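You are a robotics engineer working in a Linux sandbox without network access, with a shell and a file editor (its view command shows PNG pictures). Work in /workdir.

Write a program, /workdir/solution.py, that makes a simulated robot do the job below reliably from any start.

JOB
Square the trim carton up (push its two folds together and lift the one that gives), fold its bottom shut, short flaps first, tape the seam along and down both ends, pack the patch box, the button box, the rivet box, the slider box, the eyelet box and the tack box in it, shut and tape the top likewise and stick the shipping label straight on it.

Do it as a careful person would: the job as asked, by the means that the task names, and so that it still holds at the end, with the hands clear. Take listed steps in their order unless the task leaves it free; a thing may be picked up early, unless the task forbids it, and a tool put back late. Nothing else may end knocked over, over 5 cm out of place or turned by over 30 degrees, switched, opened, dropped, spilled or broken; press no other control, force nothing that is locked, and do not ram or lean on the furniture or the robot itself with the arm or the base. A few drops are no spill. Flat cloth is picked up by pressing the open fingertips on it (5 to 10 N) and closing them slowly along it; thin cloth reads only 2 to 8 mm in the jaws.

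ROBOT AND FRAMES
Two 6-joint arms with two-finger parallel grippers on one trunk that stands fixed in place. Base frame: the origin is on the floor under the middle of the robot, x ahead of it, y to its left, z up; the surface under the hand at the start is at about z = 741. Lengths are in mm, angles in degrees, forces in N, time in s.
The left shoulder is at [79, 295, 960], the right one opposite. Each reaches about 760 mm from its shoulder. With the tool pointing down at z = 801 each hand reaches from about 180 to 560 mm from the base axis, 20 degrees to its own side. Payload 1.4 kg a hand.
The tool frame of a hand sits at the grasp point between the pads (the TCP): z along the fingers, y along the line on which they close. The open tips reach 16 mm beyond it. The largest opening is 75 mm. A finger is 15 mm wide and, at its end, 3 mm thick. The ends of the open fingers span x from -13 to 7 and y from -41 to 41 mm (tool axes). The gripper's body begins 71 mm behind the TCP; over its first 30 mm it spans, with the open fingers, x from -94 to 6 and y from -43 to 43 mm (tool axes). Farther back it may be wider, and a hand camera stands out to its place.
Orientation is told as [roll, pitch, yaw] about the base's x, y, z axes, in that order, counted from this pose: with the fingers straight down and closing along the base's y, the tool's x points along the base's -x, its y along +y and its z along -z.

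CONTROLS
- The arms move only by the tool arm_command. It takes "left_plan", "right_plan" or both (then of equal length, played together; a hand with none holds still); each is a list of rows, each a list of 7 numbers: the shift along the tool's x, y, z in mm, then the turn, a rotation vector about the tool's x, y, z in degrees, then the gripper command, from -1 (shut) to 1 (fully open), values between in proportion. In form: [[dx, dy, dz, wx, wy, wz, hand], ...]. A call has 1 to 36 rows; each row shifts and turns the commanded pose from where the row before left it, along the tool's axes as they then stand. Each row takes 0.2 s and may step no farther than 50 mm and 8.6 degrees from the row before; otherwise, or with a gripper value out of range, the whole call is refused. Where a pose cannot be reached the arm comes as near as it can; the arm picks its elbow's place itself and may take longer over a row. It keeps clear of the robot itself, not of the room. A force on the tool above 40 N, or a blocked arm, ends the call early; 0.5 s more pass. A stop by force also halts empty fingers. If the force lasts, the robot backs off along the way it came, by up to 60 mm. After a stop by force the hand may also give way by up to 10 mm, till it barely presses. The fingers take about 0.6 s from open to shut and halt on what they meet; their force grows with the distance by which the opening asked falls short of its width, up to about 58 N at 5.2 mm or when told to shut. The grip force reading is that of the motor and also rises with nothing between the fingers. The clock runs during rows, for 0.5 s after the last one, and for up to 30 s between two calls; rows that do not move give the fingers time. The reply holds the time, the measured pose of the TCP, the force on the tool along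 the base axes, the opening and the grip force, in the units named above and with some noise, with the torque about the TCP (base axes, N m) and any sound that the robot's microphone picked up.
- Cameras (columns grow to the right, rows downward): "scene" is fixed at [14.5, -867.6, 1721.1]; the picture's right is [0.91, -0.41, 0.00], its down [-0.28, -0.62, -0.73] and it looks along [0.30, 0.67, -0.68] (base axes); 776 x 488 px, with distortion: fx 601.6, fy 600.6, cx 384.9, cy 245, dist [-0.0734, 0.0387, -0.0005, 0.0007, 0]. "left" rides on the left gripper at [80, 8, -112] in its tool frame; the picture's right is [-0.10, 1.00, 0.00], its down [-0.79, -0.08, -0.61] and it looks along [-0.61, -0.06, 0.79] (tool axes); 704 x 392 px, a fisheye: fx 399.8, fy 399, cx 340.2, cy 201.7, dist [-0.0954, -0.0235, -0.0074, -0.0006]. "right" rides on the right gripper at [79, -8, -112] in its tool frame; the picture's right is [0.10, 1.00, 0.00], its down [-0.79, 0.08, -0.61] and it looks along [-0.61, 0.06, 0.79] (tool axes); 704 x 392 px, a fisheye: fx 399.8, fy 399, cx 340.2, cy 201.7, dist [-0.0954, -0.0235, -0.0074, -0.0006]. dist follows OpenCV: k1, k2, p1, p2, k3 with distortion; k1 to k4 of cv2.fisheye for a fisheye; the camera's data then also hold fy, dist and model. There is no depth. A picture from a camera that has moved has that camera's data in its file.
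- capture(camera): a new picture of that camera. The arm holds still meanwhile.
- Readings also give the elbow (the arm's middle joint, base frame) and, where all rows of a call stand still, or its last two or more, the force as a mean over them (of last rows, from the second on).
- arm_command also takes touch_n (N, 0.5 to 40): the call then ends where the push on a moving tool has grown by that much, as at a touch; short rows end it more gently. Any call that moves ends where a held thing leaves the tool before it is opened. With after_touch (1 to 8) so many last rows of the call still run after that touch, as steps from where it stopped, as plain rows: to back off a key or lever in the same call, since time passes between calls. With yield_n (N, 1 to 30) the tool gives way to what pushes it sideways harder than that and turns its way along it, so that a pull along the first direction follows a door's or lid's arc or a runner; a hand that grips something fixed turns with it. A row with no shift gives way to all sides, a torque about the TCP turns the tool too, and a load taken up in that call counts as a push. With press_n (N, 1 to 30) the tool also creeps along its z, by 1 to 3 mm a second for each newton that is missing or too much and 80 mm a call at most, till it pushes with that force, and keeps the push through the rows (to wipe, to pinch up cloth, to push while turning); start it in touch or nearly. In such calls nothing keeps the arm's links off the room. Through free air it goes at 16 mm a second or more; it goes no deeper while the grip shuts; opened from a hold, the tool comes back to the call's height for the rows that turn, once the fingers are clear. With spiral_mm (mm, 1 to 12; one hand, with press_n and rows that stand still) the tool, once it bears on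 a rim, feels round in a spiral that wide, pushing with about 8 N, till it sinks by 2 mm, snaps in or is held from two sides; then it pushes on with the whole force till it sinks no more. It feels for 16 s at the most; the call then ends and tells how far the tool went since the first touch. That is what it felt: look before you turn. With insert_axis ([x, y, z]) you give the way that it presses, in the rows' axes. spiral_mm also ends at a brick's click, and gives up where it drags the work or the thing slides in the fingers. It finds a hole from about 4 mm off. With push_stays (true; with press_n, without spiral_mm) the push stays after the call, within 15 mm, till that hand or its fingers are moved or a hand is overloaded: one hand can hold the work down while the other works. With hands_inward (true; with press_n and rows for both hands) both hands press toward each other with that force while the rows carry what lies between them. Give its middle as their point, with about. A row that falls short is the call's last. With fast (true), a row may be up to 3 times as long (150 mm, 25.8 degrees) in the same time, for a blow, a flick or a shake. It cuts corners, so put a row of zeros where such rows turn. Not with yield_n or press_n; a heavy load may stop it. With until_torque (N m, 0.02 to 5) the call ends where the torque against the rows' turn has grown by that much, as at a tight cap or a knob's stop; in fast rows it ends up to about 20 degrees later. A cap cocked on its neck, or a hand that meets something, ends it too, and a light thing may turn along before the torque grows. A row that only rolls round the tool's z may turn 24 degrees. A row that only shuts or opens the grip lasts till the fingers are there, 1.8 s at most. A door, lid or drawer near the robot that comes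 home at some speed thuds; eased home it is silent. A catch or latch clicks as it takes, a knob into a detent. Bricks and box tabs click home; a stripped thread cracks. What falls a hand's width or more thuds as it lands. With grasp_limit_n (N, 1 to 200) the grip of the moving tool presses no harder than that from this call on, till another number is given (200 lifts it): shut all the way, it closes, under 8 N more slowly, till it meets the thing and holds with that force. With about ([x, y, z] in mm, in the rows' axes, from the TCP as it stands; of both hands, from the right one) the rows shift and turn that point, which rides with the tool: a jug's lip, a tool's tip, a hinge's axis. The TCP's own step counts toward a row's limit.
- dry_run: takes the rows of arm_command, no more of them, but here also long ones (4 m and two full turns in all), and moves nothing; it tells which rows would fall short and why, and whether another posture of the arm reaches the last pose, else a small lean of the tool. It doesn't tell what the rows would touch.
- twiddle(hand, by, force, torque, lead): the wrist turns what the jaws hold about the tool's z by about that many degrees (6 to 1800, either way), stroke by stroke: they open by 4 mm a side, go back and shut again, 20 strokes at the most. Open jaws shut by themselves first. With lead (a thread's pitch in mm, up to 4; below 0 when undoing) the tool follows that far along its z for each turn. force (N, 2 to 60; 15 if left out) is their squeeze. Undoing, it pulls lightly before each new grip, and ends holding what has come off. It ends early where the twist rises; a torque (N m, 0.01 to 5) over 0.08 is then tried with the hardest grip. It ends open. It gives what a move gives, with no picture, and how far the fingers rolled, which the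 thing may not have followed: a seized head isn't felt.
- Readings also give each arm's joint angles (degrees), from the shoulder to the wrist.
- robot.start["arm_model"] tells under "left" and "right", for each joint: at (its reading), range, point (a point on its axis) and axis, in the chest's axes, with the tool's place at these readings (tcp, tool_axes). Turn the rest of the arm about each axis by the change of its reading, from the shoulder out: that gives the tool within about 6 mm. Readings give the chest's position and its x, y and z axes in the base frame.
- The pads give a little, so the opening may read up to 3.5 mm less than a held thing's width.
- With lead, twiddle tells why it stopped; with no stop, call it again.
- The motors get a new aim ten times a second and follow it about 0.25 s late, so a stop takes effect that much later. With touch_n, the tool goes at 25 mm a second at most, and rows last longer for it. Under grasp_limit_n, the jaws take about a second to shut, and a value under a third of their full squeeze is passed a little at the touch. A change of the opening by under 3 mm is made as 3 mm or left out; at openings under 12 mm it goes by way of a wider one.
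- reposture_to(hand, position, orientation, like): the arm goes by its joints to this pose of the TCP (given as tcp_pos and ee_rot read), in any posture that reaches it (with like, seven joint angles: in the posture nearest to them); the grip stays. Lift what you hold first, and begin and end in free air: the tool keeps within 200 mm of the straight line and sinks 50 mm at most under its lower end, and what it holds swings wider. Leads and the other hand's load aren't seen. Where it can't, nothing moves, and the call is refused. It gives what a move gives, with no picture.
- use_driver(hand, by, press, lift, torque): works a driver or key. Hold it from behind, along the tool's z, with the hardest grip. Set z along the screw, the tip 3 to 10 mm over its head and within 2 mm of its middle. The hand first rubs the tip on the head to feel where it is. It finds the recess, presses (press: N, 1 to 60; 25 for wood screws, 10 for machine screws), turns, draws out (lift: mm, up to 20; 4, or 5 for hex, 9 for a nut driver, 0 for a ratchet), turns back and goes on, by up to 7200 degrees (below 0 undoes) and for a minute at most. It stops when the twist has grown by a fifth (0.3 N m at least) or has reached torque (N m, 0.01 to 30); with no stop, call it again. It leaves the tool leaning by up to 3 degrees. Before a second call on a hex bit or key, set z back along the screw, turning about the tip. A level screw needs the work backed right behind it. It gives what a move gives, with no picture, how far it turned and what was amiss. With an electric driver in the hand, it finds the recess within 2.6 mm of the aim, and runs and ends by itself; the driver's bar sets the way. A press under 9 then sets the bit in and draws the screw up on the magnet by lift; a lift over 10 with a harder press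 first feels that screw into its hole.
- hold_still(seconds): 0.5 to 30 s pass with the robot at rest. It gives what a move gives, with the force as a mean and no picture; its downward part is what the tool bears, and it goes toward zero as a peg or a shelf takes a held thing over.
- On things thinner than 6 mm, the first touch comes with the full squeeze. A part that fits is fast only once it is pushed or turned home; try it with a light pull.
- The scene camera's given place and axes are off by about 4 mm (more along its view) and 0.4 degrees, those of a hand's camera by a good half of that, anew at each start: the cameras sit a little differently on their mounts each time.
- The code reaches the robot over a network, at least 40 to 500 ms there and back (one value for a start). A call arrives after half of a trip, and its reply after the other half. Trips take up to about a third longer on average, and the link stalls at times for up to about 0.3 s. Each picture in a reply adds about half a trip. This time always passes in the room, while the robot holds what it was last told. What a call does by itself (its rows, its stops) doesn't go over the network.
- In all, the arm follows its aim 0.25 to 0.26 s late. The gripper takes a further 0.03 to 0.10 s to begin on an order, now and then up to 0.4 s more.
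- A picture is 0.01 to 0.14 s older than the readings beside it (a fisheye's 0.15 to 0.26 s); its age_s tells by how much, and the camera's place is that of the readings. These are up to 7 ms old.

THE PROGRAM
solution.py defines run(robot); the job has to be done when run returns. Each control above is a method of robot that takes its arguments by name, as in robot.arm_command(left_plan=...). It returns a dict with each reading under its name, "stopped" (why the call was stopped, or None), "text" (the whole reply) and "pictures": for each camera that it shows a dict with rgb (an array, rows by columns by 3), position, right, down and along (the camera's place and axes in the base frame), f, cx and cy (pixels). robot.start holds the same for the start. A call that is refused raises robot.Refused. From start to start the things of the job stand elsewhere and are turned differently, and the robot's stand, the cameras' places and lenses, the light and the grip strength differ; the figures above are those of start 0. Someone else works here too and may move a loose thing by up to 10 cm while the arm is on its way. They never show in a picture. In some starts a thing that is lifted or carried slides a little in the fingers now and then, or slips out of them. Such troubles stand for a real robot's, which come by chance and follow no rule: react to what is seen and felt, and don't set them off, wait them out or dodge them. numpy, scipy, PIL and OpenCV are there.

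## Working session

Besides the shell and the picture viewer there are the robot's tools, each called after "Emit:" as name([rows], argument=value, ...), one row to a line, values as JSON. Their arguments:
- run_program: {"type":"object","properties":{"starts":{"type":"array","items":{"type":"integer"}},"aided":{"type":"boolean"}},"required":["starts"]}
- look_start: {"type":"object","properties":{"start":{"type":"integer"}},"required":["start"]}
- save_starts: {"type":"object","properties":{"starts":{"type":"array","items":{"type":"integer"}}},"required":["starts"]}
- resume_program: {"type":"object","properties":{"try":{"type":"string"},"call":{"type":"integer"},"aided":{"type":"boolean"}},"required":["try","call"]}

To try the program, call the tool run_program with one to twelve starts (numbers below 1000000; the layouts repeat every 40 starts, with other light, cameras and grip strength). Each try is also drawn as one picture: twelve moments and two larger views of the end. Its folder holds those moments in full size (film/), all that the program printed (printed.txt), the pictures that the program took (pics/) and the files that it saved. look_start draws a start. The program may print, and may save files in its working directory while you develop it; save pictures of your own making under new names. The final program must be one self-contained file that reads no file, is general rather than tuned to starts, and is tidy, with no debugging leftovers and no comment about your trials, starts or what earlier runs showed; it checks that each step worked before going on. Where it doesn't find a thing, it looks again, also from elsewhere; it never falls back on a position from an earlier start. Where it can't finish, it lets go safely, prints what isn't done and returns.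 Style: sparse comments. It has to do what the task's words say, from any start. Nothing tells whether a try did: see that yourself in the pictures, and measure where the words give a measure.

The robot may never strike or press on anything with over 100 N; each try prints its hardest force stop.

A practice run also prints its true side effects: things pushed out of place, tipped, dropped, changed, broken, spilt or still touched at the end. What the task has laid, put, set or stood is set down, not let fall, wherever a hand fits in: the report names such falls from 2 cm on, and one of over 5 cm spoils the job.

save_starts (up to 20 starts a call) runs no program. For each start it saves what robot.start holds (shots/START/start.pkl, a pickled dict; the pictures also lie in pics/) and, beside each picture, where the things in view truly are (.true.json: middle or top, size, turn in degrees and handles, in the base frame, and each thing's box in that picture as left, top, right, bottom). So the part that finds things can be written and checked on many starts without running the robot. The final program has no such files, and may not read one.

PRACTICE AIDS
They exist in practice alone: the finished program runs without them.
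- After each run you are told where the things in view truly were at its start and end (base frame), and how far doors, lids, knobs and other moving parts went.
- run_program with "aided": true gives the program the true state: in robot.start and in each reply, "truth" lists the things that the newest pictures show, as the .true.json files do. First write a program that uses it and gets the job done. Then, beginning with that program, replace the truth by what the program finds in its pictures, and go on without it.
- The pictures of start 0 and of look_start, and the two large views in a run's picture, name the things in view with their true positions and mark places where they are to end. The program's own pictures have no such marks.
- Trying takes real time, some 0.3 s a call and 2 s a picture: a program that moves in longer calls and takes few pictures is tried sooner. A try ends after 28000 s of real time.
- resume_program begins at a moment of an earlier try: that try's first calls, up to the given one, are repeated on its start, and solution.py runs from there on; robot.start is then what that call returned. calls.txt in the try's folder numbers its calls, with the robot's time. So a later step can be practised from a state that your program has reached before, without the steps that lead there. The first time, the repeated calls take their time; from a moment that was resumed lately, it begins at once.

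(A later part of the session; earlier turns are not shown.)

View /workdir/tmp/m.png

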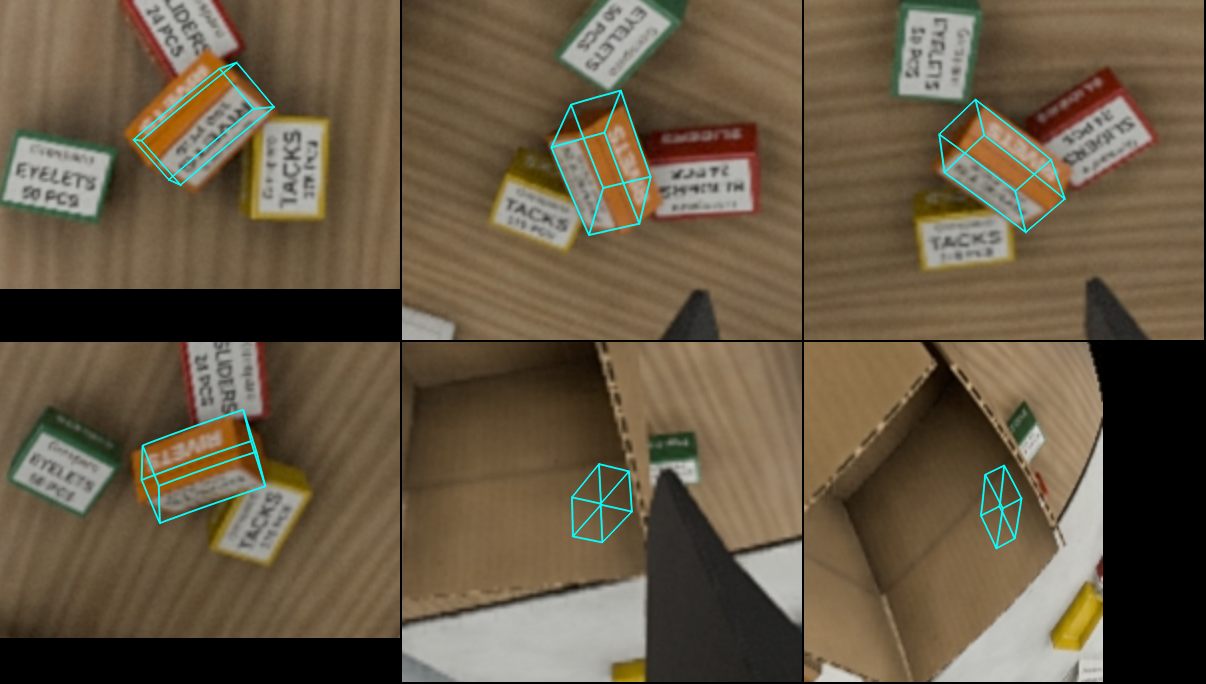

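```bash
cd /workdir/tmp && export OMP_NUM_THREADS=1 && python3 - <<'E'
from ed import *
between('src/h_boxes.py','''        def find(pictures):
            box = find_box(''','''        note("%s found" % name''','''        seen = []

        def find(pictures):
            seen[:] = pictures
            box = find_box(pictures, name, self.table, others, self.boxes.values(), tipped=not views)
            return box or self.lost_over_carton and len(pictures) > len(SEARCH)

        self.boxes.pop(name, None)
        self.mind_boxes()
        try:
            box = self.look_for(name, find, "left", views)
        except Failed:
            if seen and not views:
                self.unprop(name, find_propped_box(seen, name, self.table, others, room["boxes"]))
            raise
''')
sub('src/h_boxes.py','''if is_open else []

        seen = []''','''if is_open else []
        seen = []''')
sub('src/h_boxes.py','''    def see_box(self, s, name, guess, others=()):''','''    def unprop(self, name, box):
        """Moves away one of the boxes that a fallen one leans on."""
        if box:
            props = sorted(self.boxes, key=lambda other: apart([self.boxes[other]], [box]))
            self.boxes[name] = box
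            self.free(props[:2])
            self.handled = name

    def see_box(self, s, name, guess, others=()):''')
sub('src/d_see.py','''def in_carton(''','''def find_propped_box(views, name, table, others, boxes):
    """Roughly where a box lies that fits no shape, but whose colour shows right beside other boxes; or None."""
    for spot in blobs(views, BOX_PAINT[name], TABLE + 32, 55, table, 4, 30):
        near = showing(views, spot, others)[:6]
        if near and distance([spot], others) > 8 and distance([spot], boxes) < 50:
            return box_of(name, box_about(name, True, near, spot))
    return None


def in_carton(''')
E
cat st.py | head -30; cat ../t1.py ../t4.py; cat ../mk.py | head -40; grep -n "def play" -A22 ../devlib.py; grep -n "def distance\|def apart" -A8 ../src/*.py | cut -d- -f3- | head -30
```

```text
from lib import *
import base64
def states(run): return {x['n']:x for x in map(json.loads,open('/workdir/runs/%s/state.txt'%run))}
class R_: pass
def jobat(run,n):
    x=states(run)[n]; r=R_(); r.start=pickle.load(open('/workdir/shots/0/start.pkl','rb')); r.start.update(x['last']); job=Job(r); a=job.arms
    fixed={k:a.room[k] for k in ('fixed','table')}
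    d,a.error,a.weight,a.load,a.room,a.slack,a.holds,a.gain=pickle.loads(base64.b64decode(x['job'])); a.room.update(fixed)
    for k,(cls,v) in d.items():
        if cls: o=object.__new__(globals()[cls]); o.__dict__.update(v); v=o
        setattr(job,k,v)
    a.sent={s:(np.array(v[0]),np.array(v[1])) for s,v in x['cmd'].items()}; a.grip=x['grip']; a.correct(a.error); return job
def nearest(a,s,q,groups=None,top=3):
    P,r=a.spheres(s,q); n=len(P); nl=len(a.load[s]); nf=n-15-nl-17; out=[]
    lab=lambda k:"finger" if k<nf else "body" if k<nf+12 else "wrist" if k<nf+14 else "cam" if k<nf+17 else "load" if k<n-15 else "arm%d"%(k-n+15)
    for g,B in a.room.items():
        if groups and g not in groups: continue
        for j,(c,T,h) in enumerate(B):
            d=(np.linalg.norm(np.maximum(np.abs((P-c)@T)-h,0),axis=1)-r)[:-2]; k=d.argmin(); out.append((int(d[k]),'%s%d-%s@%s'%(g,j,lab(k),I(P[k]))))
    return sorted(out)[:top]
def run(robot):
    job = mkjob(robot)
    if play(job, 0): inspect(job)
def run(robot):
    job = mkjob(robot)
    play(job, 0, 1)
"""mk.py test.py [try call]: builds solution.py and runs it on the mock."""
import sys, json, os, glob, traceback, time
R = None
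if len(sys.argv) > 2:
    d = glob.glob("/workdir/runs/%s*" % sys.argv[2])[0]
    key = ("step", int(sys.argv[3][1:])) if sys.argv[3][0] == "s" else ("n", int(sys.argv[3]))
    R = [x for x in map(json.loads, open(d + "/state.txt")) if x.get(key[0]) == key[1]][-1]
    R.pop("truth", None); print("resume", d.split("/")[-1], R["n"]); os.environ.setdefault("S", str(int(d.split("start")[-1]) % 40))
src = "".join(open(f).read() for f in sorted(glob.glob("/workdir/src/*.py"))) + "\nRESUME = %r\n" % (R,) + open("devlib.py").read() + open(sys.argv[1]).read()
if not os.environ.get("DRY"): open("solution.py", "w").write(src)
if os.environ.get("NOMOCK"): compile(src, "s", "exec"); sys.exit()
os.makedirs("tmp/mock%s" % os.environ.get("S", ""), exist_ok=True); os.chdir("tmp/mock%s" % os.environ.get("S", ""))
open("built.py", "w").write(src)
M = {}
exec(compile(src, os.getcwd() + "/built.py", "exec"), M)
exec(open("/workdir/stubs.py").read(), M)
ZONE = []
_bend = M["Arms"].bend
def bend(self, s, pose, force, point):
    out = _bend(self, s, pose, force, point); q = self.solve(s, *out[:2])
    if q is None or self.kin[s].margin(q) < 1.1: M["print"]("! #%d %s bent to a limit" % (M["REC"].n + 1, s))
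    return pose
M["Arms"].bend = bend
import numpy as np, pickle
class Mock:
    mock = True
    class Refused(Exception): pass
    def __init__(s):
        d = pickle.load(open("/workdir/shots/%s/start.pkl" % os.environ.get("S", "7"), "rb"))
        s.start = d; s.t = 0; s.held = {}
        s.kin = {h: M["Kin"](d["arm_model"][h], np.array(d["chest position"])) for h in M["SIDES"]}
        if R: d.update(R["last"])
        s.P = {h: (np.array(d[h + "_tcp_pos"], float), M["rpy"](*d[h + "_ee_rot"])) for h in M["SIDES"]}
        if R and R["cmd"]: s.P = {h: tuple(map(np.array, v)) for h, v in R["cmd"].items()}
        s.q = {h: s.kin[h].ik(*s.P[h], np.array(d[h + "_joint angles"])[M["Kin"].J])[0] for h in M["SIDES"]}
        s.m = dict(s.q)
        s.w = {h: d[h + "_grip_width"] for h in M["SIDES"]}
        d.update(s.reply())
    def reply(s):
        d = {"stopped": None, "time_s": s.t, "text": "", "heard": "snap" if getattr(s, "snap", 0) else ""}
60:def play(job, first, last=99):
61-    for k, (what, step) in enumerate(steps(job)):
62-        if first <= k <= last:
63-            t = _time.time()
64-            try: trouble = carry_out(job, step)
65-            except Exception as e:
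66-                if REC.mock: raise
67-                print("CRASH #%d" % REC.n, repr(e), where(e)); return False
68-            if trouble:
69-                print("FAILED #%d %s: %s" % (REC.n, what, trouble)); return False
70-            REC.write(step=k)
71-            print("== %d %s: call %d, t=%.0f (real %.0f)" % (k, what, REC.n, job.arms.last["time_s"], _time.time() - t))
72-    return True
73-def where(e):
74-    return ">".join("%s:%d" % (f.name, f.lineno) for f in traceback.extract_tb(e.__traceback__)[1:])
75-_picture = Arms.picture
76-def picture(self, camera):
77-    cam = _picture(self, camera); cam.truth, cam.n = dict(REC.cur), REC.n; return cam
78-Arms.picture = picture
79-def dump(kind, views, *args):
80-    if REC.mock: return
81-    vs = [{**vars(v), "rgb": cv2.imencode(".png", v.rgb)[1]} for v in views]
82-    args = [("Carton", vars(x)) if isinstance(x, Carton) else x for x in args]
../src/b_shapes.py:105:def distance(points, blocks):
    return min((np.linalg.norm(np.maximum(np.abs((np.asarray(points) - centre) @ R) - half, 0), axis=1).min(initial=999)
                for centre, R, half in blocks), default=999)


../src/b_shapes.py:110:def apart(these, those):
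    """The gap between two groups of level blocks."""
    return min(distance(footprint(these), those), distance(footprint(those), these))
```

```bash
cd /workdir/tmp && export OMP_NUM_THREADS=1 && cat > te.py <<'E'
from st import *
S=states('134_start266'); print([n for n in S if 450<n<510 and S[n].get('job')])
n=max(n for n in S if n<=504 and S[n].get('job')); job=jobat('134_start266',n)
k,vs,a=load('/workdir/runs/134_start266/see_504_search.pkl'); nm='rivet box'
room=job.arms.room; job.boxes.pop(nm,None); job.mind_boxes()
others = room["leaflet"] + room["feeder"] + faces(room["feeder"][0]) + [(c, R, h + 35) for c, R, h in room["gun"]]+[job.carton.body(), *job.carton.panels()]
b=find_propped_box(vs,nm,job.table,others,room['boxes']); print(I(b[0]),heading(b[1][:,0]),b[2]*2)
props=sorted(job.boxes,key=lambda o:apart([job.boxes[o]],[b])); print([(o,I(job.boxes[o][0]),round(apart([job.boxes[o]],[b]))) for o in props], job.work_edge)
job.boxes[nm]=b
for o in props[:2]:
    with job.arms.supposing(OPEN): p=job.plan_shift(o)
    print(o,p and (p[0],p[1],I(p[2][0])))
E
time python3 te.py
```

```text
[451, 452, 453, 454, 455, 456, 457, 458, 459, 460, 461, 462, 463, 464, 465, 466, 467, 468, 469, 470, 471, 472, 473, 474, 475, 476, 477, 478, 479, 480, 481, 482, 483, 484, 485, 486, 487, 488, 489, 490, 491, 492, 493, 494, 495, 496, 497, 498, 499, 500, 501, 502, 503, 504, 505, 506, 507, 508, 509]
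444,324,762 43.99024883129863 [60. 30. 42.]
[('tack box', '489,302,755', 0), ('slider box', '430,378,756', 2), ('eyelet box', '369,302,755', 11)] 240
tack box ('left', (0, 1, 0, 0, np.float64(0.0)), '390,480,755')
slider box ('left', (1, 1, 0, 0, np.float64(0.0)), '410,420,756')
real	0m3.894s
user	0m3.332s
sys	0m0.400s
```

```bash
cd /workdir && export OMP_NUM_THREADS=1 && cat > t6.py <<'E'
def run(robot):
    job = mkjob(robot)
    first = [1]
    def step():
        if first: first.pop(); raise Failed("slipped")
        job.pack("rivet box")
    print("RESULT", carry_out(job, step))
E
grep -n "^#47[0-9]" runs/134_start266/log.txt | cut -c1-100; S=3 NOMOCK=1 python3 mk.py t6.py 134_start266 474
```

```text
260:#471 TROUBLE a held thing slipped out of the fingers pack:2321>put_in:2338>travel:521>play:400
261:#474 watch C 390,32,794 yaw -15 up 0,0,100 sh 92 fl 0,0,0,0|90,98,90,101 e -2,1,1 0.7 sh -0 fl -
resume 134_start266 474
```

Emit:
resume_program(try="134_start266", call=474, aided=true)

```text
start 266: the program ran to its end; ended at 1245 s after 183 calls; force stops 0; side effects: none; picture: runs/135_start266/film.png
truly, at the start (base frame, mm): trim carton middle [329.0, -57.0, 743.0], turned -92.0 degrees; patch box middle [499.0, 194.0, 758.0], turned -75.0 degrees; trim carton inside top [284.0, -55.0, 829.0], turned -92.0 degrees; button box middle [372.0, 200.0, 757.0], turned -105.0 degrees; rivet box middle [266.0, 307.0, 755.0], turned -115.0 degrees; slider box middle [270.0, 142.0, 756.0], turned -19.0 degrees; eyelet box middle [442.0, 280.0, 754.0], turned 96.0 degrees; tack box middle [556.0, -178.0, 755.0], turned -2.0 degrees; shipping label middle [568.0, -332.0, 815.0], turned -114.0 degrees; trim carton left bottom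 flap middle [240.0, -19.0, 750.0], turned to 0.0 degrees (shut 90.0, open 0.0); trim carton front bottom flap middle [235.0, -54.0, 743.0], turned to 0.0 degrees (shut 90.0, open 0.0); trim carton left wall middle [330.0, -22.0, 750.0], turned to 2.0 degrees (shut 90.0, open 0.0); trim carton back bottom flap middle [228.0, -223.0, 753.0], turned to 0.0 degrees (shut 90.0, open 0.0); trim carton left top flap middle [420.0, -26.0, 750.0], turned to 0.0 degrees (shut 90.0, open 0.0); trim carton back wall middle [322.0, -227.0, 753.0], turned to 178.0 degrees (shut 90.0, open 0.0); trim carton front top flap middle [423.0, -61.0, 743.0], turned to 0.0 degrees (shut 90.0, open 0.0)
truly, at the end (base frame, mm): trim carton middle [477.0, 12.0, 793.0], turned -105.0 degrees; patch box middle [427.0, 25.0, 763.0], turned -104.0 degrees; trim carton inside top [393.0, 35.0, 749.0], turned -105.0 degrees; button box middle [364.0, 41.0, 762.0], turned 76.0 degrees; rivet box middle [426.0, 20.0, 796.0], turned 75.0 degrees; shipping label middle [568.0, -332.0, 815.0], turned -114.0 degrees; trim carton back top flap middle [307.0, 52.0, 887.0], turned to -1.0 degrees (shut 90.0, open 0.0); trim carton right top flap middle [360.0, -86.0, 883.0], turned to -0.3 degrees (shut 90.0, open 0.0); trim carton front top flap middle [477.0, 12.0, 887.0], turned to 0.7 degrees (shut 90.0, open 0.0); trim carton left top flap middle [425.0, 148.0, 883.0], turned to 1.2 degrees (shut 90.0, open 0.0); trim carton right wall middle [360.0, -86.0, 793.0], turned to 87.7 degrees (shut 90.0, open 0.0); trim carton back wall middle [308.0, 51.0, 793.0], turned to 92.3 degrees (shut 90.0, open 0.0); trim carton right bottom flap middle [370.0, -44.0, 748.0], turned to 92.2 degrees (shut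 90.0, open 0.0); trim carton back bottom flap middle [350.0, 40.0, 743.0], turned to 90.3 degrees (shut 90.0, open 0.0); trim carton left wall middle [425.0, 149.0, 793.0], turned to 87.7 degrees (shut 90.0, open 0.0); trim carton front bottom flap middle [435.0, 23.0, 743.0], turned to 90.3 degrees (shut 90.0, open 0.0)
truly, parts that move: trim carton left bottom flap turns from 90 (shut) to 0 (open) degrees: 0 at the start, 0 to 160.9 on the way, 90.6 at the end; trim carton front bottom flap turns from 90 (shut) to 0 (open) degrees: 0 at the start, -1.1 to 90.4 on the way, 90.3 at the end; trim carton left wall turns from 90 (shut) to 0 (open) degrees: 2 at the start, 2 to 135 on the way, 87.7 at the end; trim carton back bottom flap turns from 90 (shut) to 0 (open) degrees: 0 at the start, -0.4 to 90.5 on the way, 90.3 at the end; trim carton left top flap turns from 90 (shut) to 0 (open) degrees: 0 at the start, 0 to 2.1 on the way, 1.2 at the end; trim carton back wall turns from 90 (shut) to 0 (open) degrees: 178 at the start, 45 to 178 on the way, 92.3 at the end; trim carton front top flap turns from 90 (shut) to 0 (open) degrees: 0 at the start, 0 to 2.8 on the way, 0.7 at the end; trim carton back top flap turns from 90 (shut) to 0 (open) degrees: 0 at the start, -1 to 2.6 on the way, -1 at the end
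```

```bash
cd /workdir && cp old/final_134.py solution.py; cut -c1-170 runs/135_start266/log.txt | head -70
```

```text
#474 TROUBLE slipped step:2698
#477 watch C 390,32,794 yaw -15 up 0,0,100 sh 92 fl 0,0,0,0|90,98,90,101 e -2,1,1 0.5 sh -0 fl -1,-1,1,0 sup 26,-1,95
#492 search rivet box
#507 search rivet box sup 6,-16,202 6,-16,202
#507 shift tack box left (0, 1, 0, 0, np.float64(0.0)) from [489.3 301.8] to [390. 480.] sup 6,-16,202 6,-16,202
#510 tack box 489,300,754 89 h28 e -1,1,0 1.0 tilt 0 sup 17,76,56
#510 rivet box 444,324,762 44 h42 e 0,-4,-9 -4.4 tilt 41 sup 28,85,7 28,85,7
#514 tack box 491,300,751 88 h28 e -1,-1,-3 0.2 tilt 0 sup 19,70,54
#517 grasped tack box (0, 1, 0, 0, np.float64(0.0)) w 54.5
#523 tack box 389,480,751 180 h28 e 0,-1,-3 0.0 tilt 0 sup 16,91,55
#523 TROUBLE the rivet box is not to be seen recover:1592>look_for_box:2078>look_for:1522
#528 watch C 391,30,794 yaw -15 up 0,0,100 sh 92 fl 0,0,0,0|90,98,90,101 e -2,-1,1 0.5 sh -0 fl -1,-1,1,0 sup 26,-2,95
#543 search rivet box
#558 search rivet box sup 11,-8,252 11,-8,252
#558 shift slider box left (1, 1, 0, 0, np.float64(0.0)) from [430.1 377.8] to [470. 420.] sup 11,-8,252 11,-8,252
#561 slider box 429,384,750 118 h30 e 1,-1,-5 -0.3 tilt 0 sup 19,38,50
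#561 tack box 390,478,755 -178 h28 e -1,1,1 1.7 tilt 0 sup 17,24,66
#561 eyelet box 369,302,755 -15 h28 e 1,1,1 0.9 tilt 0 sup 22,11,43 22,11,43
#564 slider box NONE sup 18,8,51 18,8,51
#566 slider box 429,384,750 118 h30 e 1,-1,-5 0.5 tilt 0 sup 17,37,51
#570 grasped slider box (1, 1, 0, 0, np.float64(0.0)) w 41.4
#576 slider box 471,424,750 105 h30 e 1,-1,-5 0.0 tilt 0 sup 28,96,51
#576 TROUBLE the rivet box is not to be seen recover:1592>look_for_box:2078>look_for:1522
#581 watch C 391,30,794 yaw -15 up 0,0,100 sh 92 fl 0,0,0,0|90,98,90,101 e -1,-1,1 0.6 sh -0 fl -1,-1,1,0 sup 27,-2,94
#596 search rivet box
#596 rivet box found 456,316,762 61 h42 e -2,1,1 -0.3 tilt 90 sup 25,83,206
#596 shift rivet box left (1, 1, 0, 0, np.float64(0.0)) from [456.  316.3] to [330. 400.]
#598 rivet box 459,318,755 60 h42 e 2,-1,-6 -1.1 tilt 90 sup 38,80,35
#598 slider box 471,424,756 105 h30 e 1,-1,1 0.0 tilt 0 sup 30,98,40 30,98,40
#600 rivet box 459,320,752 60 h42 e 3,0,-9 -1.1 tilt 90 sup 44,86,36
#603 grasped rivet box (1, 1, 0, 0, np.float64(0.0)) w 29.7
#609 rivet box 331,401,758 -30 h42 e 1,0,-3 -0.0 tilt 90 sup 43,79,36
#609 shift rivet box left (1, 1, 0, 0, np.float64(0.0)) from [330.9 400.6] to [290. 460.]
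#611 rivet box 330,401,758 -31 h42 e 0,0,-3 -0.8 tilt 90 sup 41,73,35
#611 tack box 388,480,755 180 h28 e 1,-1,1 -0.2 tilt 0 sup 28,94,60
#614 rivet box 332,401,756 -30 h42 e 2,0,-5 0.1 tilt 90 sup 47,87,36
#617 grasped rivet box (1, 1, 0, 0, np.float64(0.0)) w 29.7
#623 rivet box 290,459,755 46 h42 e 2,-1,-6 -0.1 tilt 90 sup 41,78,35
#625 rivet box 289,457,759 47 h42 e -1,-2,-2 0.8 tilt 90 sup 39,96,44
#625 tack box 386,480,755 180 h28 e 3,-1,1 -0.2 tilt 0 sup 22,88,51
#629 rivet box 291,455,757 48 h42 e -1,-5,-4 2.4 tilt 90 sup 35,96,41
#632 grasped rivet box (0, 1, 30, 0) w 60.1
#636 rivet box 316,431,749 50 h30 sup 50,99,36
#638 rivet box 319,430,750 50 h30 sup 42,100,39
#638 tack box 389,478,755 179 h28 sup 14,87,59
#638 eyelet box 369,302,755 -15 h28 sup 24,56,44 24,56,44
#642 rivet box 320,430,751 49 h30 sup 47,100,40
#645 grasped rivet box (1, 1, 0, 0, -10) w 41.6
#656 packed  >C 392,31,793 yaw -15 up 0,0,100 sh 92 fl 1,1,-1,0|90,98,90,101
     patch box 3,-35,-30 0
     button box 2,30,-31 0
     rivet box -2,-35,3 180
#657    rivet box in the carton: [np.int64(410)]
RESULT None
```

```bash
cd /workdir && python3 final.py && cp solution.py old/final_136.py && rm -rf old/src_136 && cp -r src old/src_136 && python3 -c "import solution" && grep -n "note(\|truth\|open(\|pickle\|REC\b" solution.py | head; grep -n "def look_for_box" -A36 solution.py; ls runs | grep -c "start28[1-9]\|start290"
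```

```text
unused: [] dev: []
2469 lines; longest 167
2035:    def look_for_box(self, name, views=()):
2036-        """A box that left the fingers over the open carton and is nowhere on the table has fallen in."""
2037-        room, is_open = self.arms.room, self.carton and self.carton.end[2] > 0.5
2038-        others = room["leaflet"] + room["feeder"] + faces(room["feeder"][0]) + [(centre, R, half + 35) for centre, R, half in room["gun"]]
2039-        others += [self.carton.body(), *self.carton.panels()] if is_open else []
2040-        seen = []
2041-
2042-        def find(pictures):
2043-            seen[:] = pictures
2044-            box = find_box(pictures, name, self.table, others, self.boxes.values(), tipped=not views)
2045-            return box or self.lost_over_carton and len(pictures) > len(SEARCH)
2046-
2047-        self.boxes.pop(name, None)
2048-        self.mind_boxes()
2049-        try:
2050-            box = self.look_for(name, find, "left", views)
2051-        except Failed:
2052-            if seen and not views:
2053-                self.unprop(name, find_propped_box(seen, name, self.table, others, room["boxes"]))
2054-            raise
2055-        if isinstance(box, tuple):
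2056-            self.boxes[name] = box
2057-        self.lost_over_carton = False
2058-        self.mind_boxes()
2059-
2060-    def unprop(self, name, box):
2061-        """Moves away one of the boxes that a fallen one leans on."""
2062-        if box:
2063-            props = sorted(self.boxes, key=lambda other: apart([self.boxes[other]], [box]))
2064-            self.boxes[name] = box
2065-            self.free(props[:2])
2066-            self.handled = name
2067-
2068-    def see_box(self, s, name, guess, others=()):
2069-        """Takes over where a box lies, from close by, and also some others if they show well."""
2070-        view = self.arms.picture(s)
2071-        box = fit_box(view, name, guess)
0
```

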